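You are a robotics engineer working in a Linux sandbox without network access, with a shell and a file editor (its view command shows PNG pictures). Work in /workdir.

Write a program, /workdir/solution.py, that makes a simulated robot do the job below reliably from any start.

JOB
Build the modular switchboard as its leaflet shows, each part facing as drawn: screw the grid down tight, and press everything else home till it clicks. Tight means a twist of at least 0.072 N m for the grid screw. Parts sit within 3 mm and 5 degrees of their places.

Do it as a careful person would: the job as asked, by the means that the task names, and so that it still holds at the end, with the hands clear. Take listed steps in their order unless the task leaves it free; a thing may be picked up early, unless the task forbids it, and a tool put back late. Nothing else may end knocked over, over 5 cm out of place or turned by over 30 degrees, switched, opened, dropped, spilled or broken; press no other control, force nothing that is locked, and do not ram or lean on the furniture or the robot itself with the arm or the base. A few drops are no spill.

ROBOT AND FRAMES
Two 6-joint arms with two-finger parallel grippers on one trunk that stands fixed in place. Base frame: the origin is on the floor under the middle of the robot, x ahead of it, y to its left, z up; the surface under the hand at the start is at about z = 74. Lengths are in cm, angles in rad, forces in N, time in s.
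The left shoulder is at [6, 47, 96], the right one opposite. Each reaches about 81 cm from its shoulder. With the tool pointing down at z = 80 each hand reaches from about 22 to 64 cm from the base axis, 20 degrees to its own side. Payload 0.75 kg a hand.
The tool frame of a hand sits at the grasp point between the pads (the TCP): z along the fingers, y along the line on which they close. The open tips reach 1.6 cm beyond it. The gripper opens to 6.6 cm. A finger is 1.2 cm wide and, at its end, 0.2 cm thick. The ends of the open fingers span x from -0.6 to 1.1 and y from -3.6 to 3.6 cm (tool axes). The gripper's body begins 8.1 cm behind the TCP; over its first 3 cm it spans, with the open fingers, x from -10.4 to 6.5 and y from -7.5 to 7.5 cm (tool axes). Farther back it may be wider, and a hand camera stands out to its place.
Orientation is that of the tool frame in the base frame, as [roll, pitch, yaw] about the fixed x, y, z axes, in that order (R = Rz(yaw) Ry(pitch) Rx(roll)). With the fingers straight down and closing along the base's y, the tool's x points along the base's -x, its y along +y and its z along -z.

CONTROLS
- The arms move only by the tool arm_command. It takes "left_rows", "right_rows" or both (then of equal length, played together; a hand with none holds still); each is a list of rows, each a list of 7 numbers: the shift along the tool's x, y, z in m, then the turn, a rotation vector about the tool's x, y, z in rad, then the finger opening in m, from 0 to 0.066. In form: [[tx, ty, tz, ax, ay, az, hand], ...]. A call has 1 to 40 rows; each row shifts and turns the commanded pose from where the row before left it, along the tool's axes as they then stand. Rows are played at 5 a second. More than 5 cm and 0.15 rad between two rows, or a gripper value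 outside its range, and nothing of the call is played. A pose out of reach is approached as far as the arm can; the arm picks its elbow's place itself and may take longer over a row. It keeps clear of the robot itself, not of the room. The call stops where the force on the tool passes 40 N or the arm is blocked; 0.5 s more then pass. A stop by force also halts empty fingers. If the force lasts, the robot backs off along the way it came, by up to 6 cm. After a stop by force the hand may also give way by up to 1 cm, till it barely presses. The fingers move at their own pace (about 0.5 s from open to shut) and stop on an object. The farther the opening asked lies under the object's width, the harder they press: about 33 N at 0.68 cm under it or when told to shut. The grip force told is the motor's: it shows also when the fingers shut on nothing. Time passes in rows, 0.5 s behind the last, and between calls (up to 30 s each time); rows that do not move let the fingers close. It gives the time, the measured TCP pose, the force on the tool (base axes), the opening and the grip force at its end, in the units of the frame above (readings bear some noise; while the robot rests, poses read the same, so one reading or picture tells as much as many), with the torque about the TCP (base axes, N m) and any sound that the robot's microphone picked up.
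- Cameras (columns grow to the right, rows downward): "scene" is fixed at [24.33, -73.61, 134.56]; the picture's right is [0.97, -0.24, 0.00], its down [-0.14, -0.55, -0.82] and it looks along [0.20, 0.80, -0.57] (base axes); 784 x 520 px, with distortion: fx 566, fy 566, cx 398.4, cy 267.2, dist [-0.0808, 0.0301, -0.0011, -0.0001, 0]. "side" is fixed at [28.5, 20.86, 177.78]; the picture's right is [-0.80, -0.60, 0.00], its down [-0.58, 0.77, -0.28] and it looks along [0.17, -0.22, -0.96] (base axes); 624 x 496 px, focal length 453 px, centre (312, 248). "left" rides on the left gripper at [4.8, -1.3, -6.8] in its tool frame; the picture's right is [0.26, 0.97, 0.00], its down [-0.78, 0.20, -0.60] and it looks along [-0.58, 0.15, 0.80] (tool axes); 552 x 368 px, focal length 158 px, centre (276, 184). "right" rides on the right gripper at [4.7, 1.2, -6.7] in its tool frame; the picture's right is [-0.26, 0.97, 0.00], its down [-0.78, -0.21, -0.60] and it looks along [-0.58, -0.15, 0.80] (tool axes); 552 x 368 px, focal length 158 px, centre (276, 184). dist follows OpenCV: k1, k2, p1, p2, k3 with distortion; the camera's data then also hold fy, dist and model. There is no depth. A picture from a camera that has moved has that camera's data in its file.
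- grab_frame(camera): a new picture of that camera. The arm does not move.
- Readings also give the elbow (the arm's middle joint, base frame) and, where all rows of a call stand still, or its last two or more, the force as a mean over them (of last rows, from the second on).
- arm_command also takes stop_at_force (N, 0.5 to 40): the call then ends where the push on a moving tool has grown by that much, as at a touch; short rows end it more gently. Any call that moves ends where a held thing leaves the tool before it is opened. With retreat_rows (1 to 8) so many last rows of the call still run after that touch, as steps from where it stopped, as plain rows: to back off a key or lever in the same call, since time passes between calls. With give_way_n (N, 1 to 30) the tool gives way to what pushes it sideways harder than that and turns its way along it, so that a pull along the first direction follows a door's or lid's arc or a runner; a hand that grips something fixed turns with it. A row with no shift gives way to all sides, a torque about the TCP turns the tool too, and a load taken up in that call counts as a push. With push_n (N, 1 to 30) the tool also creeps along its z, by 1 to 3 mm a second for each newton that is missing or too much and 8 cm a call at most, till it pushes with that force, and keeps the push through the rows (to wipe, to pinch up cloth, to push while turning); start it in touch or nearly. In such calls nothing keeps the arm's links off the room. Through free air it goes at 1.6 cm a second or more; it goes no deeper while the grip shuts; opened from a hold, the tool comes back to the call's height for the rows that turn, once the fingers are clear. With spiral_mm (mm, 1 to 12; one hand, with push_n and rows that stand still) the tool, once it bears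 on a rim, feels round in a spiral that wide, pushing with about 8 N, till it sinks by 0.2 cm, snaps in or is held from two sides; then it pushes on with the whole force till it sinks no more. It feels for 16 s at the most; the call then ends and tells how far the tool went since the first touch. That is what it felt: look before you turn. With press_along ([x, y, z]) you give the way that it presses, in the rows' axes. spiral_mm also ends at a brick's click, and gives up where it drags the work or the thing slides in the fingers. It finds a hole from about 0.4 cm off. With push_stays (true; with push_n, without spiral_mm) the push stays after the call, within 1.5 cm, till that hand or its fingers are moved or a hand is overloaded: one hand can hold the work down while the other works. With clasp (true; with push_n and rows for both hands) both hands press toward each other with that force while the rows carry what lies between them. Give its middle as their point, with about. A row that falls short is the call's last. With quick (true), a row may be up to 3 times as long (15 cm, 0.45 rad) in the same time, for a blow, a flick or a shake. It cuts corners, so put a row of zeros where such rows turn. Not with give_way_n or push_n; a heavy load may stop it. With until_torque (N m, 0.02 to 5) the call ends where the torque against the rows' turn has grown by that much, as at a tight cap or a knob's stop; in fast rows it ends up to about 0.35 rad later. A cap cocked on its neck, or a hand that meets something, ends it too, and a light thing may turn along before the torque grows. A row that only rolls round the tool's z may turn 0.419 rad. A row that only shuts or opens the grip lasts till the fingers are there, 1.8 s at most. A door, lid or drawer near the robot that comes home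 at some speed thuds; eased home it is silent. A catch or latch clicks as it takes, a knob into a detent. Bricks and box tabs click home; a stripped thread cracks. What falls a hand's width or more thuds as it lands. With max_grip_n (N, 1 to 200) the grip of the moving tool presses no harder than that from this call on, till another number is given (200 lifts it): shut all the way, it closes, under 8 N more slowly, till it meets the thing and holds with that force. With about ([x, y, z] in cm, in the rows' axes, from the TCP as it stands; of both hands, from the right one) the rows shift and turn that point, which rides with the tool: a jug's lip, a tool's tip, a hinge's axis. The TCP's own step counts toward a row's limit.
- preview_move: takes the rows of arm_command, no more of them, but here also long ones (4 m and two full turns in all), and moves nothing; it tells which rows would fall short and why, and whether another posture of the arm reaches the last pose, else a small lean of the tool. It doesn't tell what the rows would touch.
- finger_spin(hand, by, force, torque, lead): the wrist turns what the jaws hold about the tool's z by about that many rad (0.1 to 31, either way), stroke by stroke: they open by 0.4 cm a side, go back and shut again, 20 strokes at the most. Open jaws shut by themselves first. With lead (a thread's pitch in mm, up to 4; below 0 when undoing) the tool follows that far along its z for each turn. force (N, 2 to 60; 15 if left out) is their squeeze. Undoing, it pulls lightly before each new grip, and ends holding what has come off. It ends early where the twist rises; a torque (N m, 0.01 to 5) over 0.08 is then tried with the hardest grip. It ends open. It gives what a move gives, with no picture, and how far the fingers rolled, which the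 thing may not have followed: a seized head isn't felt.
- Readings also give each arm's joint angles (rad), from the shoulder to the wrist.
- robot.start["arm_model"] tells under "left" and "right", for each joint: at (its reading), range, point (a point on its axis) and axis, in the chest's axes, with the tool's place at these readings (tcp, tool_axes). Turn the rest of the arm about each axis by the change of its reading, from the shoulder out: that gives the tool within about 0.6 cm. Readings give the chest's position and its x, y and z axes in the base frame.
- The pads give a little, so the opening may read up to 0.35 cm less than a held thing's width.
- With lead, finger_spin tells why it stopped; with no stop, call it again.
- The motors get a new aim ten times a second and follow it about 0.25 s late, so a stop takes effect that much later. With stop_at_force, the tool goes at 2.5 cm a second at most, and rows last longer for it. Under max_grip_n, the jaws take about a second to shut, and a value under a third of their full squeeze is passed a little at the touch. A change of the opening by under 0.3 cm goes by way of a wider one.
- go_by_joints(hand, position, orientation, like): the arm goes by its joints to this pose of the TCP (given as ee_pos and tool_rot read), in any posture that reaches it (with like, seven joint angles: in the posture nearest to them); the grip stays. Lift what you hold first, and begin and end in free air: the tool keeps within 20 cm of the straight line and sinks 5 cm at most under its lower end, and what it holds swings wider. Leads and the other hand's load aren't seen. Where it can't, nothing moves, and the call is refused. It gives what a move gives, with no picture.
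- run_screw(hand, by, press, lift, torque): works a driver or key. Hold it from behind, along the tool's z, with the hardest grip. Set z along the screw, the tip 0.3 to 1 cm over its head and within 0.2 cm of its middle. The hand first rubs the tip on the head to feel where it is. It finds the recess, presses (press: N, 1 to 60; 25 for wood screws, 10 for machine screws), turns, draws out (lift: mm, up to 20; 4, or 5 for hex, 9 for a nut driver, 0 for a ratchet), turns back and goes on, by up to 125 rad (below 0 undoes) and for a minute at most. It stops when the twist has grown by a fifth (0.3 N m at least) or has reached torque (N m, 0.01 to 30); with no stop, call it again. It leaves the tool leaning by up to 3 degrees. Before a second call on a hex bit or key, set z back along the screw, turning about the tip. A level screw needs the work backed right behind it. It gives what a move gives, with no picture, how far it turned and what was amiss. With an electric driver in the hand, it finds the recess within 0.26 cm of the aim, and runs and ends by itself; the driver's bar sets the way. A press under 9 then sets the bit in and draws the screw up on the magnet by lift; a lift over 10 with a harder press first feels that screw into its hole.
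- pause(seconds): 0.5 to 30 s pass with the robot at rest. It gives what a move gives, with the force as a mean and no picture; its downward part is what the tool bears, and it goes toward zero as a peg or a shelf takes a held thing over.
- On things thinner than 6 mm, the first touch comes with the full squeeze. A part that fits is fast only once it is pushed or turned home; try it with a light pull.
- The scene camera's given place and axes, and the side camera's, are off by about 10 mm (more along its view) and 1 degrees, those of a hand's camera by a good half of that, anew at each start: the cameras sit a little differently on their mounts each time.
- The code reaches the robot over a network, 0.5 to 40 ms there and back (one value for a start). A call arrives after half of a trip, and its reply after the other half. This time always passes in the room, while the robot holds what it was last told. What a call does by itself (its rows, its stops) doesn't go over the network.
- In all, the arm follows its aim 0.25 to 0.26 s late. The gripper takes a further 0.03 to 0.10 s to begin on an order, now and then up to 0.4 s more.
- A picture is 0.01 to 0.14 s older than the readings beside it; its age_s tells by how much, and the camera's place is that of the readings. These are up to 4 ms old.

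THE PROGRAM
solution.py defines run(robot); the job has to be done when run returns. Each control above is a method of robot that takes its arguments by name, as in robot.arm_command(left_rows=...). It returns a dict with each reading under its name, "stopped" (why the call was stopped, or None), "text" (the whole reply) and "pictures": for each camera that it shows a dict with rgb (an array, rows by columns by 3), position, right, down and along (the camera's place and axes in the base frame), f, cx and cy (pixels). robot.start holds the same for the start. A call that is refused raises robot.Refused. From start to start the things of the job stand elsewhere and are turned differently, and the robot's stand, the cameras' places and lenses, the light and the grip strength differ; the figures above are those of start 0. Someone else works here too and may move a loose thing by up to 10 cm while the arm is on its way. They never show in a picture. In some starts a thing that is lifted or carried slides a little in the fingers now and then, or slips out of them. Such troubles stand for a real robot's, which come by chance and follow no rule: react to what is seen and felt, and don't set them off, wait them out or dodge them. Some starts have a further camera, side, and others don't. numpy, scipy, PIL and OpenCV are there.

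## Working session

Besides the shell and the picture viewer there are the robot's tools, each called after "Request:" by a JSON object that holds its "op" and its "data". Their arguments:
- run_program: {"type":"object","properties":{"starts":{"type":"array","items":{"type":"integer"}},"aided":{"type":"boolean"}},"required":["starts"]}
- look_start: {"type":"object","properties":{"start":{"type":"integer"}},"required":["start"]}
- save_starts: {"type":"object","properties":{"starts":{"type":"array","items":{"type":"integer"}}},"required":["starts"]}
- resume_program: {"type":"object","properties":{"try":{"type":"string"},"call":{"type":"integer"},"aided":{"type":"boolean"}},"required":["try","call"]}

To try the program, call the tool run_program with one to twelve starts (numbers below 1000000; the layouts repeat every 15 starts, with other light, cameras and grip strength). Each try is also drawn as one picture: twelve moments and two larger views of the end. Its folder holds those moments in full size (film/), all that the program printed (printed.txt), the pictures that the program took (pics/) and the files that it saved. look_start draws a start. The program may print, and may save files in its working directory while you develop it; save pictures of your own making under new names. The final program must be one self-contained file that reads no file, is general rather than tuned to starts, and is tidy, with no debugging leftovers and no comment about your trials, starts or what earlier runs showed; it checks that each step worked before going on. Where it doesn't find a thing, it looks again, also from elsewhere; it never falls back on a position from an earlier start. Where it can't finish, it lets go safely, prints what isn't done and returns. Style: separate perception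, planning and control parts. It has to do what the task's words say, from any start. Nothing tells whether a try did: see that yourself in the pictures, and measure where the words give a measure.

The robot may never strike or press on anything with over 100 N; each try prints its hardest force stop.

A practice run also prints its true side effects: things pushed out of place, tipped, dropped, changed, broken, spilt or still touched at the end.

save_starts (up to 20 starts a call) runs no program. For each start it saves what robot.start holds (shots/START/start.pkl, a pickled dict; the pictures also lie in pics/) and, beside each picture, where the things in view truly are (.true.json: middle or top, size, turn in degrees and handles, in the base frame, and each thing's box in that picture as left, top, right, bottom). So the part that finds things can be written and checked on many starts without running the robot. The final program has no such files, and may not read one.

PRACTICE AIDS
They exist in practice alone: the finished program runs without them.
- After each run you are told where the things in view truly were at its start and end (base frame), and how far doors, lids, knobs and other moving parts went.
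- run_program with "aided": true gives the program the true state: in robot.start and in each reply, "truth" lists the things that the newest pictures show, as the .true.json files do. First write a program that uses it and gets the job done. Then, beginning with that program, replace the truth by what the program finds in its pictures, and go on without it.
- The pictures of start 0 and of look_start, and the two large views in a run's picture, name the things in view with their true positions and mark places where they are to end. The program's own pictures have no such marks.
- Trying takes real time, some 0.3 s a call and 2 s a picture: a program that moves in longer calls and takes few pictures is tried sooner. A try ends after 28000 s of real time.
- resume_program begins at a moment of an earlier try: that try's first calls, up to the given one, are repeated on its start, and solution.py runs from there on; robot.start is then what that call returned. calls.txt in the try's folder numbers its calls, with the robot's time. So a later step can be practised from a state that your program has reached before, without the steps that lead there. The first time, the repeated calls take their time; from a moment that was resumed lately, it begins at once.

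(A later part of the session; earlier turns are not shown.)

```bash
cd /workdir && sed -n 1,330p src/f_job.py
```

```text
TIGHT = 0.072 + 0.008  # in N m: the twist that the job asks for, and the wrist's own friction
SEATED = 0.04  # a screw that takes more twist than this bears on the grid
EMPTY = 0.15  # fingers that shut farther than this hold nothing
SCREW_OPENING = 1.4  # any wider, and a finger would meet the box's wall


class Workplace:
    """Knows the things on the bench, and moves the hand cameras to find them."""

    LOW_AREAS = [((MAT_X[0], MAT_Y[0]), (MAT_X[1], MAT_Y[1]), 0), ((TABLE_FRONT, -42), (MAT_X[0], 42), TABLE_Z),
                 ((15, -33), (16.5, -28), HOLDER_FLOOR)]
    RACK_AREAS = [((MAT_X[0], 14), (MAT_X[1], MAT_Y[1]), RACK_TOP)]

    def __init__(self, robot):
        self.sounds = set()
        self.arms = [Arm(robot, side, self.sounds) for side in ("left", "right")]
        self.arm = None  # the one that is over the bench
        self.box, self.bench, self.fittings = Thing(BOX), Thing(BENCH), Thing(FITTINGS)
        self.seats = leaflet()
        self.loose, self.built = [], []
        self.bearing = shift()  # the work frame as the arm had to take it when it last had a free view of the box
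        self.lost = []  # kinds of parts that are gone, each with the point where it was last known to be

    def missing(self):
        kinds = [seat.kind for seat in self.seats if seat.part is None]
        for part in self.loose:
            kinds.remove(part.kind)
        return kinds

    def parts(self, without=None):
        return [part for part in (*self.loose, *self.built) if part is not without]

    def things(self, without=None):
        stand = Thing(STAND, (self.arm or self.arms[0]).calibration.base)
        return [self.box, self.bench, self.fittings, Thing(ROOM), stand, *self.parts(without)]

    def travel(self, goal):
        self.arm.travel(goal, [*self.things(), Thing(CLUTTER)])

    def use(self, arm):
        """Makes this arm the working one; the other goes out of its way."""
        if self.arm not in (None, arm):
            self.travel(self.arm.rest)
        self.arm = arm
        return arm

    def look(self, learn=False):
        """A picture whose camera is placed by the box and the bench, as far as it shows them."""
        picture, calibration = self.arm.picture(), self.arm.calibration
        doubt = calibration.doubt(picture.joints)
        blur = picture.focal * np.sqrt(np.trace(doubt[:3, :3]) / picture.eye[2] ** 2 + np.trace(doubt[3:, 3:]))
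        reaches = [reach for reach in (14, 9, 6, 4) if reach < 3 * blur] + [3, 2]
        fit = locate_camera([(picture, [self.box, self.bench])], doubt, reaches, self.parts())
        say('look', self.arm.side, blur, fit.found, fit.sought, dd(difference(fit.pose, picture.camera)))  #dbg
        if fit.found > 40 and fit.share > 0.6:
            picture.camera = fit.pose
            if learn:
                calibration.learn_view(picture.joints, fit.pose, fit.information)
        return picture

    def calibrate(self, arm):
        """Learns how the camera sits on the hand, where the box stands, and how the joints' readings err."""
        calibration, outward = self.use(arm).calibration, np.sign(arm.linkage.shoulder[1])
        for y, pitch in ((38, 0.9), (30, 1.0), (44, 0.8)):
            arm.go(calibration.base @ shift(35, outward * y, 112) @ turn(-pitch * Y) @ FINGERS_DOWN)
            pictures = []
            for opening in (0.8, 3.5, WIDEST):
                arm.grip(opening, 4)
                pictures.append(arm.picture())
            fit = find_mount(pictures)
            say('mount', fit.found, fit.sought, dd(difference(fit.pose, calibration.given_mount)))  #dbg
            if fit.share > 0.8:
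                break
        else:
            raise Failure("the camera does not show its fingers")
        calibration.learn_mount(fit.pose, fit.information)
        for x, y in ((38, 6), (35, -4), (40, 16), (33, 6)):
            arm.go(within_reach(arm, calibration.base @ shift(x, y, 99) @ turn(-outward * 0.3 * X) @ FINGERS_DOWN))
            picture = arm.picture()
            fit = find_box(picture)
            say('box', fit.found, fit.sought)  #dbg
            if fit.found > 120 and fit.share > 0.8:
                break
        else:
            raise Failure("the wall box is not to be seen")
        calibration.learn_view(picture.joints, fit.pose, fit.information)
        for x, y, distance, step in ((0, 0, 24, 0.7), (0, 0, 22, 0.9), (0, 0, 20, 1.2), (0, 0, 18, 1.5), (0, 0, 17, 2),
                                     (-4, 10, 20, 2), (0, 0, 16, 2), (-5, 18, 20, 2), (0, 0, 16, 2), (0, 0, 16, 2)):
            tools = viewpoints(arm, [x, outward * y, BOX_TOP], distance, [*self.things(), Thing(CLUTTER)])[::3]
            joints = calibration.joints(tools)
            near = length(joints - arm.q) < step
            if near.any():
                self.travel(tools[near][np.argmax([np.linalg.det(calibration.doubt(q)) for q in joints[near]])])
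                yield self.look(learn=True)

    def view(self, target, distance, learn=False, sight=None):
        """Takes a picture of the target, if either arm can: from above, or along the line of sight either way."""
        for arm in sorted(self.arms, key=lambda arm: arm is not self.arm):
            tools = viewpoints(arm, target, distance, [*self.things(), Thing(CLUTTER)])
            if len(tools):
                rays = unit(target - (tools @ arm.calibration.mount)[:, :3, 3])
                askew = length(tools[:, :2, 2]) if sight is None else 2 * abs(abs(rays @ sight) - 0.75)
                self.use(arm)
                self.travel(tools[np.argmin(length(arm.calibration.joints(tools) - arm.q) + 4 * askew)])
                return [self.look(learn)]
        return []

    def survey(self):
        """Calibrates both arms and finds the parts."""
        for arm in self.arms:
            arm.go(shift(z=4) @ arm.tool)
            arm.go(arm.rest)
        pictures = []
        for arm, ys in zip(self.arms, ((8, 21, 33), (-3, -15, -25, -35))):
            pictures += list(self.calibrate(arm))[3:]
            for row, y in enumerate(ys):
                for x in ((-10, 2, 14) if y < -10 else (-8, 12))[::(-1) ** row]:
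                    pictures += self.view([x, y, 2], 19, learn=True)
        self.discover(pictures)
        for x, y in ((13, -10), (12, -34), (2, -19), (-9, -13), (-9, -31), (3, -37), (14, -21), (-12, -2)):
            if self.missing():
                pictures += self.view([x, y, 2], 15)
                self.discover(pictures, np.array([x, y]))

    def discover(self, pictures, around=None, fallen=False):
        """Adds the missing parts that the pictures show, anywhere or within 14 cm of a point."""
        for big in (True, False):
            areas = self.LOW_AREAS[:1] + self.RACK_AREAS if big else self.LOW_AREAS
            if fallen:
                tops = {round(apply(t.pose, t.shape.high)[2], 1) for t in self.parts() if t.kind.plate}
                areas = areas + [((-12, -12), (20, 40), z) for z in tops]
                areas += [((-BOX_X, -BOX_Y), (BOX_X, BOX_Y), z) for z in (FLOOR, LEDGE_TOP, BOX_TOP, FACE)]
            if around is not None:
                areas = [(np.maximum(low, around[:2] - 14), np.minimum(high, around[:2] + 14), z) for low, high, z in areas]
            areas = [area for area in areas if np.less(area[0], area[1]).all()]
            for tipped in (False, True)[:1 + (fallen and not big)]:
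                wanted = [kind for kind in self.missing() if kind.plate == big]
                for part in find_parts(pictures, wanted, areas, [self.box, self.bench, self.fittings, *self.parts()], tipped):
                    say('found', part.kind.name, pp(part.pose), part.mark, part.evidence)  #dbg
                    self.loose.append(part)

    def search(self, kind, near, views=None):
        """Looks over the bench, first near the given point, for a missing part of this kind. Tells if it is found."""
        wanted, pictures = self.missing().count(kind), []
        for target, distance in search_pattern(near)[:views] if wanted else ():
            self.arm.opening = WIDEST
            for picture in self.view(target, distance):
                pictures = [*pictures[-7:], picture]
                self.review(picture)
                if len(pictures) > 1:
                    self.discover(pictures, target, fallen=True)
            if self.missing().count(kind) < wanted:
                return True
        return False

    def lose(self, part):
        say('lost', part.kind.name, pp(part.pose))  #dbg
        self.loose.remove(part)
        self.lost.append((part.kind, part.pose[:3, 3]))

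    def find_lost(self):
        for _ in range(4):
            if self.lost:
                self.search(*self.lost.pop(0), views=6)
        self.lost.clear()

    def review(self, picture):
        """Forgets the loose parts that the picture would show plainly if they were still in their places."""
        for part in list(self.loose):
            tops = apply(part.pose, part.shape.corners())
            tops, others = tops[np.argsort(tops[:, 2])[4:]], [self.box, self.fittings, *self.parts(part)]
            plain = picture.shows(tops) & (length(tops - picture.eye) < 20) & ~picture.blocked(tops, others)
            if plain.all() and recognise([picture], part, others)[0] < LIKELY:
                self.lose(part)

    def confirm(self, part, picture):
        """Updates a loose part from a close picture."""
        snap('confirm', self, part)  #dbg
        mark, seen = recognise([picture], part, [self.box, *self.parts(part)])
        say('confirm', part.kind.name, mark, *([dd(difference(seen.pose, part.pose)), seen.evidence] if seen else []))  #dbg
        if mark < LIKELY:
            self.lose(part)
            raise Failure(f"the {part.kind.name} is not where it was")
        if part.kind in FACING_SIGNS:
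            seen.evidence += part.evidence * np.sign(seen.pose[:3, 0] @ part.pose[:3, 0])
            seen.pose = seen.pose @ turn(np.pi * (seen.evidence < 0) * Z)
        part.pose, part.evidence = seen.pose, abs(seen.evidence)

    def inspect(self, part):
        """Looks at a rocker switch from its sides, which tells best which way it faces."""
        part.inspected = True
        for distance in (14, 12.5, 16):
            for picture in self.view(apply(part.pose, CAP_TOP * Z), distance, sight=part.pose[:3, 1]):
                self.confirm(part, picture)
            if part.evidence > 8:
                return

    @property
    def grid(self):
        return next((part for part in self.built if part.kind is GRID), None)

    @property
    def grid_play(self):
        """How the grid is shifted and turned in the box."""
        return shift(*self.grid.pose[:2, 3]) @ turn(yaw_of(self.grid.pose) * Z) if self.grid else shift()

    def landmarks(self, without):
        parts = [part for part in self.built if part is not without]
        modules = [part for part in parts if part.kind in MODULES]
        if len(modules) == len(MODULES):
            parts = [part for part in parts if part not in modules] + [Thing(FULL_ROWS, self.grid_play)]
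        return [self.box, *parts]

    def sight_box(self, without=None):
        """A picture placed by the box and what is built into it, and the work frame as the arm has to take it."""
        picture, load = self.arm.picture(), self.arm.load
        expected, others = picture.camera, [part for part in self.parts() if part is without or part in self.loose]
        snap('box', self, without)  #dbg
        if load:
            self.check_hold(picture)
        about_box = lever(picture.eye - BOX_TOP * Z)
        doubt = self.arm.calibration.doubt(picture.joints) + about_box @ spread(0.15, 0.15, 0, 0, 0, 0.01) @ about_box.T
        veiled = load and load.kind.plate
        if veiled:
            picture.camera = inverse(self.bearing) @ expected
            doubt = about_box @ spread(0.12, 0.12, 0.04, 0.001, 0.001, 0.001) @ about_box.T
        fit = place_camera(picture, doubt, self.landmarks(without), others, load)
        self.fit = fit  #dbg
        picture.camera = fit.pose if fit.share > 0.5 else expected
        frame = expected @ inverse(picture.camera)
        self.bearing = self.bearing if veiled else frame
        return picture, frame

    def check_hold(self, picture):
        """Updates how the working hand holds its load."""
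        load = self.arm.load
        snap('hold', self)  #dbg
        fit, hold = locate_held(picture, load.shape, self.arm.holds)
        self.hold = fit, difference(fit.pose, load.pose)  #dbg
        if self.arm.width < EMPTY or fit.share < 0.45:
            say('hold', self.arm.width, fit.found, fit.sought)  #dbg
            raise Failure(f"the {load.kind.name} does not sit in the fingers")
        load.pose, self.arm.holds = fit.pose, [hold]


class Builder(Workplace):
    """Takes the parts, puts them into their seats and makes them fast."""

    def place_of(self, seat):
        """The seat's pose; all that comes after the grid follows its play."""
        return seat.pose if seat.kind is GRID else self.grid_play @ seat.pose

    def sight_seat(self, seat):
        """The seat's pose as the working arm has to take it."""
        picture, frame = self.sight_box(seat.part)
        if seat.kind is SCREW:
            self.grid.pose = locate([picture], self.grid, spread(0.1, 0.1, *[1e-3] * 3, 0.01), (3, 2), [self.box]).pose
        return frame @ self.place_of(seat)

    def lift(self, height):
        self.arm.go(within_reach(self.arm, shift(z=height) @ self.arm.tool), 0.25)

    def take(self, part, carry):
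        """Comes down over the part, looking at it on the way, and closes the fingers on it."""
        arm, planned = self.use(carry.arm), part.pose
        arm.opening = min(carry.opening + FINGER_GAP, WIDEST)
        self.travel(within_reach(arm, shift(z=max(2.4, 5 - apply(planned @ carry.take, PAD)[2])) @ planned @ carry.take))
        arm.opening = carry.opening
        for rise in (1.6, 0):
            picture = arm.picture()
            self.confirm(part, picture)
            self.review(picture)
            if part.kind.symmetry == ROUND:
                part.pose = part.pose @ turn(yaw_of(inverse(part.pose) @ planned) * Z)
            change = difference(part.pose, planned)
            if self.lost or length(change[:3]) > 1 or length(change[3:]) > 0.3:
                raise Failure(f"the {part.kind.name} or a part beside it lies otherwise than it seemed")
            goal = within_reach(arm, shift(z=rise) @ part.pose @ carry.take) if rise else part.pose @ carry.take
            arm.go(goal, 0.2)
            arm.settle(goal)
        say('at', dd(difference(arm.tool, goal)), arm.force)  #dbg
        if length(difference(arm.tool, goal)[:3]) > 0.4:
            self.lose(part)
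            raise Failure(f"something keeps the hand from the {part.kind.name}")
        arm.grip(0, 5, max_grip_n=200)
        if not carry.width - 0.5 < arm.width < carry.opening - FINGER_GAP + 0.25:
            say('width', arm.width)  #dbg
            arm.grip(carry.opening)
            self.lift(2.5)
            raise Failure(f"the fingers missed the {part.kind.name}")
        self.loose.remove(part)
        slip = apply(inverse(arm.tool) @ goal, PAD) - PAD
        arm.load, part.pose = part, shift(slip[0], 0, slip[2]) @ carry.held
        self.lift(1.6)
        unturned = difference(inverse(carry.take), carry.held)
        arm.holds = [nudged(part.pose, share * unturned) for share in np.linspace(0, 1, int(length(unturned[3:]) / 0.12) + 1)]
        self.check_hold(arm.picture())
        say('held', self.hold[0].found, self.hold[0].sought, dd(self.hold[1]), 'w', arm.width)  #dbg

    def let_go(self, pose):
        """Opens the fingers round the load, which then has this pose, and draws them off upwards."""
        arm, part = self.arm, self.arm.load
        for gap in (1.1, 0.8, 0.6, 0.45):
            if clearance(hand_points(arm.width + gap, arm.calibration.mount), shift(z=0.3) @ arm.tool, self.things()) > 0.05:
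                break
        arm.grip(arm.width + gap, 4)
        arm.load, part.pose = None, pose
        self.lift(2.5)
        return part

    def set_down(self, place):
        """Stands the load on the mat."""
        arm = self.arm
        self.travel(within_reach(arm, shift(z=1) @ place @ inverse(arm.load.pose)))
        self.check_hold(arm.picture())
        for rise in (0.3, -0.1):
            arm.go(shift(z=rise) @ place @ inverse(arm.load.pose), 0.1)
            arm.settle(shift(z=rise) @ place @ inverse(arm.load.pose), learn=rise > 0)
        say('set down', dd(difference(arm.tool @ arm.load.pose, place)), arm.force)  #dbg
        self.loose.append(self.let_go(place))

    def align(self, seat, twist, rise, tolerance, tries):
        """Brings the load over its seat by sight. Gives the seat's pose as the arm has to take it."""
        arm, radius = self.arm, length(seat.kind.shape.high[:2])
        for left in reversed(range(tries)):
            target = self.sight_seat(seat) @ twist
            if seat.kind.symmetry == ROUND:
                arm.load.pose = arm.load.pose @ turn(yaw_of(inverse(arm.tool @ arm.load.pose) @ target) * Z)
            tool = shift(z=rise) @ target @ inverse(arm.load.pose)
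            if np.isinf(strain(arm, tool)):
```

```bash
cd /workdir && sed -n 331,620p src/f_job.py; cat dev/x12.py dev/x13.py
```

```text
                tool = within_reach(arm, tool, arm.load.pose[:3, 3])
            goal = tool @ arm.load.pose
            room = clearance(hand_points(arm.width, arm.calibration.mount), shift(z=seat.release - rise) @ tool, self.things())
            if np.isinf(strain(arm, tool)) or tilt_of(goal) * radius > 0.3 + rise - seat.entry or room < -0.6:
                say('turned', room, pp(tool @ FINGERS_DOWN), pp(goal))  #dbg
                raise Failure(f"the {seat.kind.name} has turned in the fingers")

            def miss():
                step = difference(arm.tool @ arm.load.pose, goal)
                return max(abs(step[:2]).max() + 0.7 * radius * abs(step[5]), abs(step[2]) / 4, length(step[3:5]) * min(radius, 2))

            say('align', rise, miss(), dd(difference(arm.tool @ arm.load.pose, goal)), 'box', self.fit.found, self.fit.sought, pp(target), 'hold', self.hold[0].found, self.hold[0].sought, dd(self.hold[1]))  #dbg
            if miss() < tolerance:
                break
            for _ in range(4):
                arm.settle(tool)
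                if miss() < 0.8 * tolerance:
                    break
        return target

    def lower(self, target, rise, pace):
        """Lowers the load to this height over the target. Gives the height that it has got to."""
        arm = self.arm
        arm.go(shift(z=rise) @ target @ inverse(arm.load.pose), pace)
        say('lower', rise, dd(difference(arm.tool @ arm.load.pose, target)), arm.force)  #dbg
        return self.height_over(target)

    def height_over(self, target):
        return (self.arm.tool @ self.arm.load.pose)[2, 3] - target[2, 3]

    def enter(self, seat, twist):
        """Gets the load past the rim of its seat, by feel where it comes down on it. Gives the seat's pose."""
        arm = self.arm
        inside = seat.entry - min(0.35, 0.4 * (seat.entry - seat.release))
        for attempt in range(4):
            target = self.align(seat, twist, seat.entry + 0.42, 0.05, 3)
            if self.lower(target, max(seat.entry - 0.7, seat.release - 0.05), 0.06) > inside and attempt:
                if seat.kind is COVER:
                    return target  # there is no room for the fingers, so it is left to be shuffled in
                arm.push(4, 3, spiral_mm=3)
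                say('spiral', dd(difference(arm.tool @ arm.load.pose, target)), arm.force)  #dbg
                target = shift(*difference(arm.tool @ arm.load.pose, target)[:2]) @ target
            if self.height_over(target) < inside:
                return target
            self.lift(0.5)
        raise Failure(f"the {seat.kind.name} does not go into its seat")

    def insert(self, seat, goal):
        """Sets the load into its seat and lets go of it."""
        arm, twist = self.arm, turn(yaw_of(inverse(self.place_of(seat)) @ goal) * Z)
        clear = seat.entry + (2.0 if seat.kind in MODULES else 1.0)
        self.travel(within_reach(arm, shift(z=clear) @ self.place_of(seat) @ twist @ inverse(arm.load.pose)))
        self.align(seat, twist, clear, 0.15, 3)
        target = self.enter(seat, twist)
        if seat.kind in MODULES:
            target = shift(y=-0.08) @ target  # keeps its cap off the neighbour's
        if seat.kind is not COVER:
            self.lower(target, seat.release - 0.05, 0.1)
            if seat.force and "snap" not in self.sounds:
                arm.push(seat.force, 6)
                say('push', dd(difference(arm.tool @ arm.load.pose, target)), arm.force)  #dbg
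        seat.part = self.let_go(self.place_of(seat) @ shift(z=seat.release * (seat.kind is SCREW)) @ twist)
        self.built.append(seat.part)

    def bring(self, seat):
        """Fetches a part for the seat; it changes hands or grasps on the mat where one grasp cannot do it."""
        for _ in range(10):
            self.find_lost()
            if not any(part.kind is seat.kind for part in self.loose) and not self.search(seat.kind, self.arm.tool[:3, 3]):
                raise Failure(f"the {seat.kind.name} is nowhere to be seen")
            parts = [part for part in self.loose if part.kind is seat.kind]
            part, carry = plan_carry(self.arms, parts, shift(z=seat.release) @ self.place_of(seat), self.things(), self.loose)
            if part.kind is ROCKER and part.evidence < 8 and not part.inspected:
                self.inspect(part)
                continue
            say('PLAN', part.kind.name, pp(part.pose), carry.arm.side, carry.cost, carry.final or pp(carry.goal), 'tool', pp(part.pose @ carry.take @ FINGERS_DOWN), pp(carry.goal @ inverse(carry.held) @ FINGERS_DOWN))  #dbg
            if carry.final and part.kind.plate:
                self.use(carry.arm).opening = carry.opening
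                self.travel(within_reach(carry.arm, shift(z=1.2) @ carry.goal @ inverse(carry.held)))
                self.sight_box()
                say('bearing', self.fit.found, self.fit.sought, pp(self.bearing @ self.place_of(seat)))  #dbg
            self.take(part, carry)
            if carry.final:
                self.sounds.discard("snap")
                return self.insert(seat, carry.goal)
            self.set_down(carry.goal)
        raise Failure(f"the {seat.kind.name} cannot be brought to its seat")

    def offset_of(self, seat):
        """How far the part is seen to be off its seat. One that is not in it at all counts as loose again."""
        picture, _ = self.sight_box(seat.part)
        part, others = seat.part, [self.box, *self.parts(seat.part)]
        home = shift(z=seat.pose[2, 3] - part.pose[2, 3]) @ part.pose
        fits = [locate([picture], Thing(part.shape, shift(z=rise) @ home), spread(0.08, 0.08, 0.3, 0.02, 0.02, 0.02),
                       (5, 3, 2), others) for rise in np.arange(0, seat.entry + 0.2, 0.45)]
        fit = max(fits, key=lambda fit: fit.share + 0.1 * (fit is fits[0]))
        say('offset', [(f.found, f.sought) for f in fits], dd(difference(fit.pose, home)))  #dbg
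        if fit.share < 0.4:
            self.unseat(seat, None)
        if seat.kind is GRID and fit.pose[2, 3] < home[2, 3] + 0.2:
            part.pose = shift(*fit.pose[:2, 3], home[2, 3]) @ turn(yaw_of(fit.pose) * Z)
        return fit.pose, difference(fit.pose, home)

    def unseat(self, seat, pose):
        part, seat.part = seat.part, None
        self.built.remove(part)
        self.loose.append(part)
        if pose is None:
            self.lose(part)
        else:
            part.pose = pose
        raise Failure(f"the {seat.kind.name} does not sit in its place")

    def press(self, part, force, rise=0.0, **options):
        """Presses with both fingertips on the middle of a part that stands this high over its seat."""
        top = apply(part.pose, part.kind.patches[0][2] * Z) + rise * Z
        arm, arm.opening, tool = plan_press(self.arms, part, top, self.things(part))
        self.use(arm)
        self.travel(within_reach(arm, shift(z=2) @ tool))
        tool = self.sight_box(part)[1] @ tool
        arm.go(shift(z=0.9) @ tool, 0.2)
        arm.settle(shift(z=0.9) @ tool)
        arm.go(shift(z=0.1) @ tool, 0.1)
        arm.push(force, 3 if options else 10, **options)
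        say('press', force, dd(difference(arm.tool, tool)), arm.force)  #dbg
        self.lift(2.5)

    def shuffle_in(self, seat):
        """Moves a plate that hangs on a rim about with the fingertips till it drops in."""
        for left in reversed(range(5)):
            pose, offset = self.offset_of(seat)
            if offset[2] + 6 * abs(offset[3:5]).sum() < seat.entry - 0.33:
                return
            if not left or length(offset[:2]) + 10 * abs(offset[5]) > 0.6:
                self.unseat(seat, pose)
            self.press(seat.part, 2.5, offset[2], spiral_mm=3)

    def press_round(self, part):
        """Presses again on all that this part may have sprung out of its catch."""
        self.sounds.clear()
        for seat in self.seats:
            if seat.done and seat.force and part.distance(apply(seat.part.pose, seat.part.shape.surface())).min() < 2.5:
                if seat.part.pose[2, 3] > FLOOR or self.grid is None:
                    self.press(seat.part, seat.force)
        self.sounds.discard("snap")

    def snap_home(self, seat):
        """Presses the part till it clicks, and its neighbours too where something was heard to spring out."""
        clicked = "snap" in self.sounds
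        for factor in (1, 1.7, 2.5):
            if clicked and "pop" not in self.sounds:
                break
            pose, offset = self.offset_of(seat)
            if offset[2] > seat.entry - 0.15 or factor > 1 and offset[2] > 0.6:
                self.unseat(seat, pose)
            if "pop" in self.sounds:
                self.press_round(seat.part)
            self.press(seat.part, factor * seat.force)
            clicked = clicked or "snap" in self.sounds
        pose, offset = self.offset_of(seat)
        if not clicked and length(offset[:3]) > 0.2:
            self.unseat(seat, pose)

    def pinch(self, seat, grasp):
        """Closes the fingers on a screw's head, with their tips just clear of the grid."""
        arm = self.arm
        arm.settle(shift(z=1.1) @ self.sight_seat(seat) @ grasp)
        goal = self.sight_seat(seat) @ grasp
        for _ in range(5):
            arm.settle(goal, learn=False)
            if length(difference(arm.tool, goal)[:3] * [1, 1, 2]) < 0.12:
                break
        self.d = difference(arm.tool, goal)  #dbg
        arm.grip(0)
        if not 0.55 < arm.width < 1.1:
            arm.grip(SCREW_OPENING)
            self.lift(2.5)
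            raise Failure("the fingers missed the screw's head")

    def tighten(self, seat):
        """Runs the screw down in long strokes, then works it tight in short steps till their twist is enough."""
        place = self.place_of(seat)
        arm, start = plan_turning(self.arms, [*place[:2, 3], GRID_TOP + 0.13])
        grasp = inverse(place) @ start @ shift(-0.15)
        self.use(arm).opening = SCREW_OPENING
        self.travel(within_reach(arm, shift(z=1.5) @ place @ grasp))
        twists, resists, tight = [], False, False
        for stroke in range(36):
            self.pinch(seat, grasp)
            before, readings = arm.q[5], []
            if resists:
                while len(readings) < 8 and not arm.stopped:
                    arm.roll(0.29, 0.1)
                    readings.append(arm.twist)
                resists = bool(np.sum(readings) / 8 > SEATED or twists)
                twists += [np.sum(readings) / 8] * resists
            else:
                arm.roll(STROKE, until_torque=SEATED + 0.01)
                resists = bool(arm.stopped) or stroke > 7
            say('stroke', self.d[:3], abs(arm.q[5] - before), bool(arm.stopped), 'w', arm.width, arm.force[2], np.round(np.array(readings or [arm.twist]) * 100).astype(int), np.sum(readings) / .08)  #dbg
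            arm.grip(SCREW_OPENING)
            self.lift(1.3)
            tight = len(twists) > 2 and np.mean(sorted(twists)[-2:]) > TIGHT
            if tight:
                break
            arm.roll(-abs(arm.q[5] - before))
        self.lift(1.0)
        arm.grip(3)
        if self.offset_of(seat)[1][2] > 0.25 or not tight:
            raise Failure("the screw does not pull the grid down tight")
        print(f"A grid screw took a twist of {np.mean(sorted(twists)[-2:]):.3f} N m.")
        seat.part.pose = self.place_of(seat)

    def fasten(self, seat):
        if seat.kind.plate:
            self.shuffle_in(seat)
        if seat.force:
            self.snap_home(seat)
        if seat.kind is SCREW:
            self.arm.grip(3)
            self.offset_of(seat)
            self.tighten(seat)

    def feel_down(self, place):
        """Lowers a load that hangs in the fingers in an unknown way till it touches the mat, and leaves it there."""
        arm = self.arm
        tool = place @ inverse(arm.load.pose)
        self.travel(within_reach(arm, shift(z=arm.load.shape.radius) @ tool))
        drop = -arm.tool[2, :3] * (apply(arm.tool, FINGERTIP)[2] - place[2, 3] - 0.5)
        arm.play([np.r_[drop / 30, 0, 0, 0]] * 30, stop_at_force=12)
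        self.loose.append(self.let_go(place))
        self.lose(self.loose[-1])

    def recover(self):
        """Frees the working hand after a step has failed."""
        arm = self.arm
        if arm.opening == 0:
            arm.grip(0 if arm.load else arm.width + 0.6)
        if arm.load and arm.width < EMPTY:
            self.lost.append((arm.load.kind, arm.tool[:3, 3]))
            arm.load = None
        if arm.load:
            place = plan_set_down(arm, self.things())
            try:
                self.set_down(place)
            except Failure:
                if not arm.load or arm.width < EMPTY:
                    raise
                self.feel_down(place)

    def install(self, seat):
        for left in reversed(range(8)):
            try:
                self.recover()
                if seat.part is None:
                    self.bring(seat)
                self.fasten(seat)
                seat.done = True
                return
            except Failure as failure:
                say('FAILURE', failure)  #dbg
                if not left:
                    raise

    def build(self):
        if not self.built and not self.loose:  #dbg
            self.survey()  #dbg
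        self.survey()  #final
        for seat in self.seats:
            if seat.done or skipped(self, seat): continue  #dbg
            checkpoint(self, seat)  #dbg
            self.install(seat)

    def withdraw(self):
        """Puts down whatever is still held and takes the hand out of the way."""
        for step in (self.recover, self.recover, lambda: self.travel(self.arm.rest)) if self.arm else ():
            with contextlib.suppress(Failure):
                step()


def run(robot):
    builder = Builder(robot)  #final
    builder = restored(robot) or Builder(robot)  #dbg
    try:
        builder.build()
        print("The switchboard is built.")
    except Failure as failure:
        print(f"Stopped because {failure}. Not done: " + ", ".join(s.kind.name for s in builder.seats if not s.done))
    builder.withdraw()
def experiment(robot):
    J=load_state('/workdir/runs/044_start7/state3.pkl',robot);arm,eye=J.arms;J.arm=arm
    for a in J.arms: a.read(robot.start);a.aim=None
    seat=J.seats[3];place=J.place_of(seat);seat.part=Part(SCREW,place);J.built.append(seat.part);arm.opening=1.4
    def tr(n): return [(t['centre'],t['yaw'],t['tilt']) for t in robot.truth if t['name']==n and (n!='grid screw' or t['centre'][2]>78)]
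    arm.grip(5);J.lift(3)
    fr=J.sight_box()[1]
    lying=fr@shift(15.3,-9.7,1.5)@turn(-np.pi/2*X)
    tool=fr@shift(15.3,5.6,1.35)@turn(np.pi/2*Z)@FINGERS_DOWN@shift(*-PAD);say('x axis',tool[:3,0],arm.calibration.joints(tool))
    J.travel(shift(z=4)@tool);arm.picture();arm.go(tool,.2);arm.settle(tool);arm.picture();say(tr('cross screwdriver'))
    arm.grip(0,5,max_grip_n=200);say('w',arm.width);J.lift(3);arm.picture();say('w',arm.width,tr('cross screwdriver'))
    held=inverse(tool)@lying
    arm.go(shift(z=8)@arm.tool,.5)
    sh=apply(arm.calibration.base,arm.linkage.shoulder);head=apply(fr@place,1.8*Z);rad=np.arctan2(*(head-sh)[1::-1])
    def at(phi,rise):
        T=turn((rad+phi)*Z)@turn(np.pi/2*Y);T[:3,3]=head+rise*Z-T[:3,:3]@held[:3,3];return T
    A=shift(*sh)@turn(rad*Z)@shift(32,0,-4)@FINGERS_DOWN;arm.go(A);arm.settle(A);say(arm.q);arm.bend_wrist(-.55);say(arm.q,arm.reply['left_joint angles'],arm.reply['clock'])
    arm.go(at(0,6),.5);arm.follow([at(f,6) for f in np.linspace(0,.8,9)])
    arm.settle(at(.8,6),learn=False);say('flipped',arm.q,arm.reply['left_joint angles'],dd(difference(arm.tool,at(.8,6))),arm.width,arm.reply['clock'])
    for _ in range(3): arm.settle(at(.8,2));say(dd(difference(arm.tool@held,at(.8,2)@held)),(arm.calibration.joints(at(.8,2))-arm.q)*1000,arm.force)
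    arm.picture()
    J.arm=eye;extra=[Thing(Shape(solids=drum(.3,0,17)+drum(1.7,15,28)),shift(*head[:2])),Thing(Shape(solids=span((-10.5,6.5),(-7.5,7.5),(-25,-6))),arm.tool)]
    th=Workplace.things;Workplace.things=lambda s,without=None:th(s,without)+extra
    eye.grip(.5);P=[]
    for az in (-50,-130,-90):
        tools=viewpoints(eye,head,13,J.things());rays=unit((tools@eye.calibration.mount)[:,:3,3]-head)
        want=np.array([np.cos(az*DEG),np.sin(az*DEG),1])/2**.5;i=np.argmax(rays@want);say('view',len(tools),rays[i])
        J.travel(tools[i]);p,f=J.sight_box();snap('obs',J);say(J.fit.found,J.fit.sought,pp(f),tr('cross screwdriver'),tr('grid screw'));P.append(p)
    with open('state.pkl','wb') as f: _P(f).dump((J,held,head,rad,P))
def experiment(robot):
    J,held,head,rad,P=load_state('/workdir/runs/048_start7/state.pkl',robot);arm,eye=J.arms
    seat=J.seats[3]
    def tr(n='grid screw'): return [(t['yaw']) for t in robot.truth if t['name']==n and t['centre'][2]>78]
    extra=[Thing(Shape(solids=drum(.3,0,17)+drum(1.7,15,28)),shift(*head[:2]))]
    th=Workplace.things;Workplace.things=lambda s,without=None:th(s,without)+extra
    views=[eye.calibration.tool(p.joints) for p in P[:2]]
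    f=locate(P,seat.part,spread(.1,.1,.1,.001,.001,.001),(3,2));head=apply(f.pose,1.8*Z);say('head',head,f.found,f.sought)
    def fit(P,wide=False):
        T=arm.tool@held;up=lever(-15*T[:3,2]);cov=up@spread(.2,.2,.2,*[.08 if wide else .015]*2,1e-3)@up.T
        F=[locate(P,Thing(DRIVER.shape,T@shift(z=15)@turn([a,b,0])@shift(z=-15)),cov,(12,8,5,3,2) if wide else (4,3,2),[J.box]) for a,b in (lattice(*[[-.1,0,.1]]*2) if wide else [(0,0)])]
        f=max(F,key=lambda f:f.found);return f
    f=fit(P,True);say('driver',f.found,f.sought,dd(difference(f.pose,arm.tool@held)));held=inverse(arm.tool)@f.pose
    spin=yaw_of(f.pose)-.8
    def at(phi,rise): return shift(*head+rise*Z)@turn((spin+phi)*Z)@inverse(held)
    def put(T):
        for _ in range(4):
            arm.settle(T)
            if length(difference(arm.tool@held,T@held)[:3])<.05: break
    def two():
        out=[J.sight_box(seat.part)[0]];views.reverse();J.travel(views[1]);out.append(J.sight_box(seat.part)[0]);snap('obs',J,arm.tool@held);return out
    J.travel(views[1])
    def loc(Q,s=1.):
        return locate_driver([(p,min(P,key=lambda b:length(b.eye-p.eye))) for p in Q],arm.tool@held,spread(s,s,s if len(Q)>1 else .03,.05*s,.05*s,1e-3),1.5)
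    for k in range(3):
        arm.go(at(.8,.6),.2);put(at(.8,.6));T=loc(two());say('driver',dd(difference(T,arm.tool@held)),'tip',T[:3,3]-head);held=inverse(arm.tool)@T
    say('held',held[:3,2:].T)
    def look(tag):
        p=J.sight_box(seat.part)[0];T=loc([p],.4);snap('obs',J,T)
        say(tag,'kin',(arm.tool@held)[:3,3]-head,'seen',T is not None and T[:3,3]-head,'w',arm.width,arm.force,tr())
    for phi in (.4,0,-.4,-.8):
        arm.follow([at(x,.6) for x in np.linspace(phi+.4,phi,7)[1:]]);look(('air',phi))
    arm.follow([at(x,.6) for x in np.linspace(-.8,.8,17)[1:]]);put(at(.8,.3));look('over')
    for r in (0,-.3,-.7): arm.go(at(.8,r),.03);look(r);say('   dq',(arm.calibration.joints(at(.8,r))-arm.q)*1000)
    for phi in np.arange(.6,-.9,-.2):
        arm.follow([at(x,-.7) for x in np.linspace(phi+.2,phi,5)[1:]]);look(round(phi,1))
    arm.go(at(-.8,1),.1);look('up')
```

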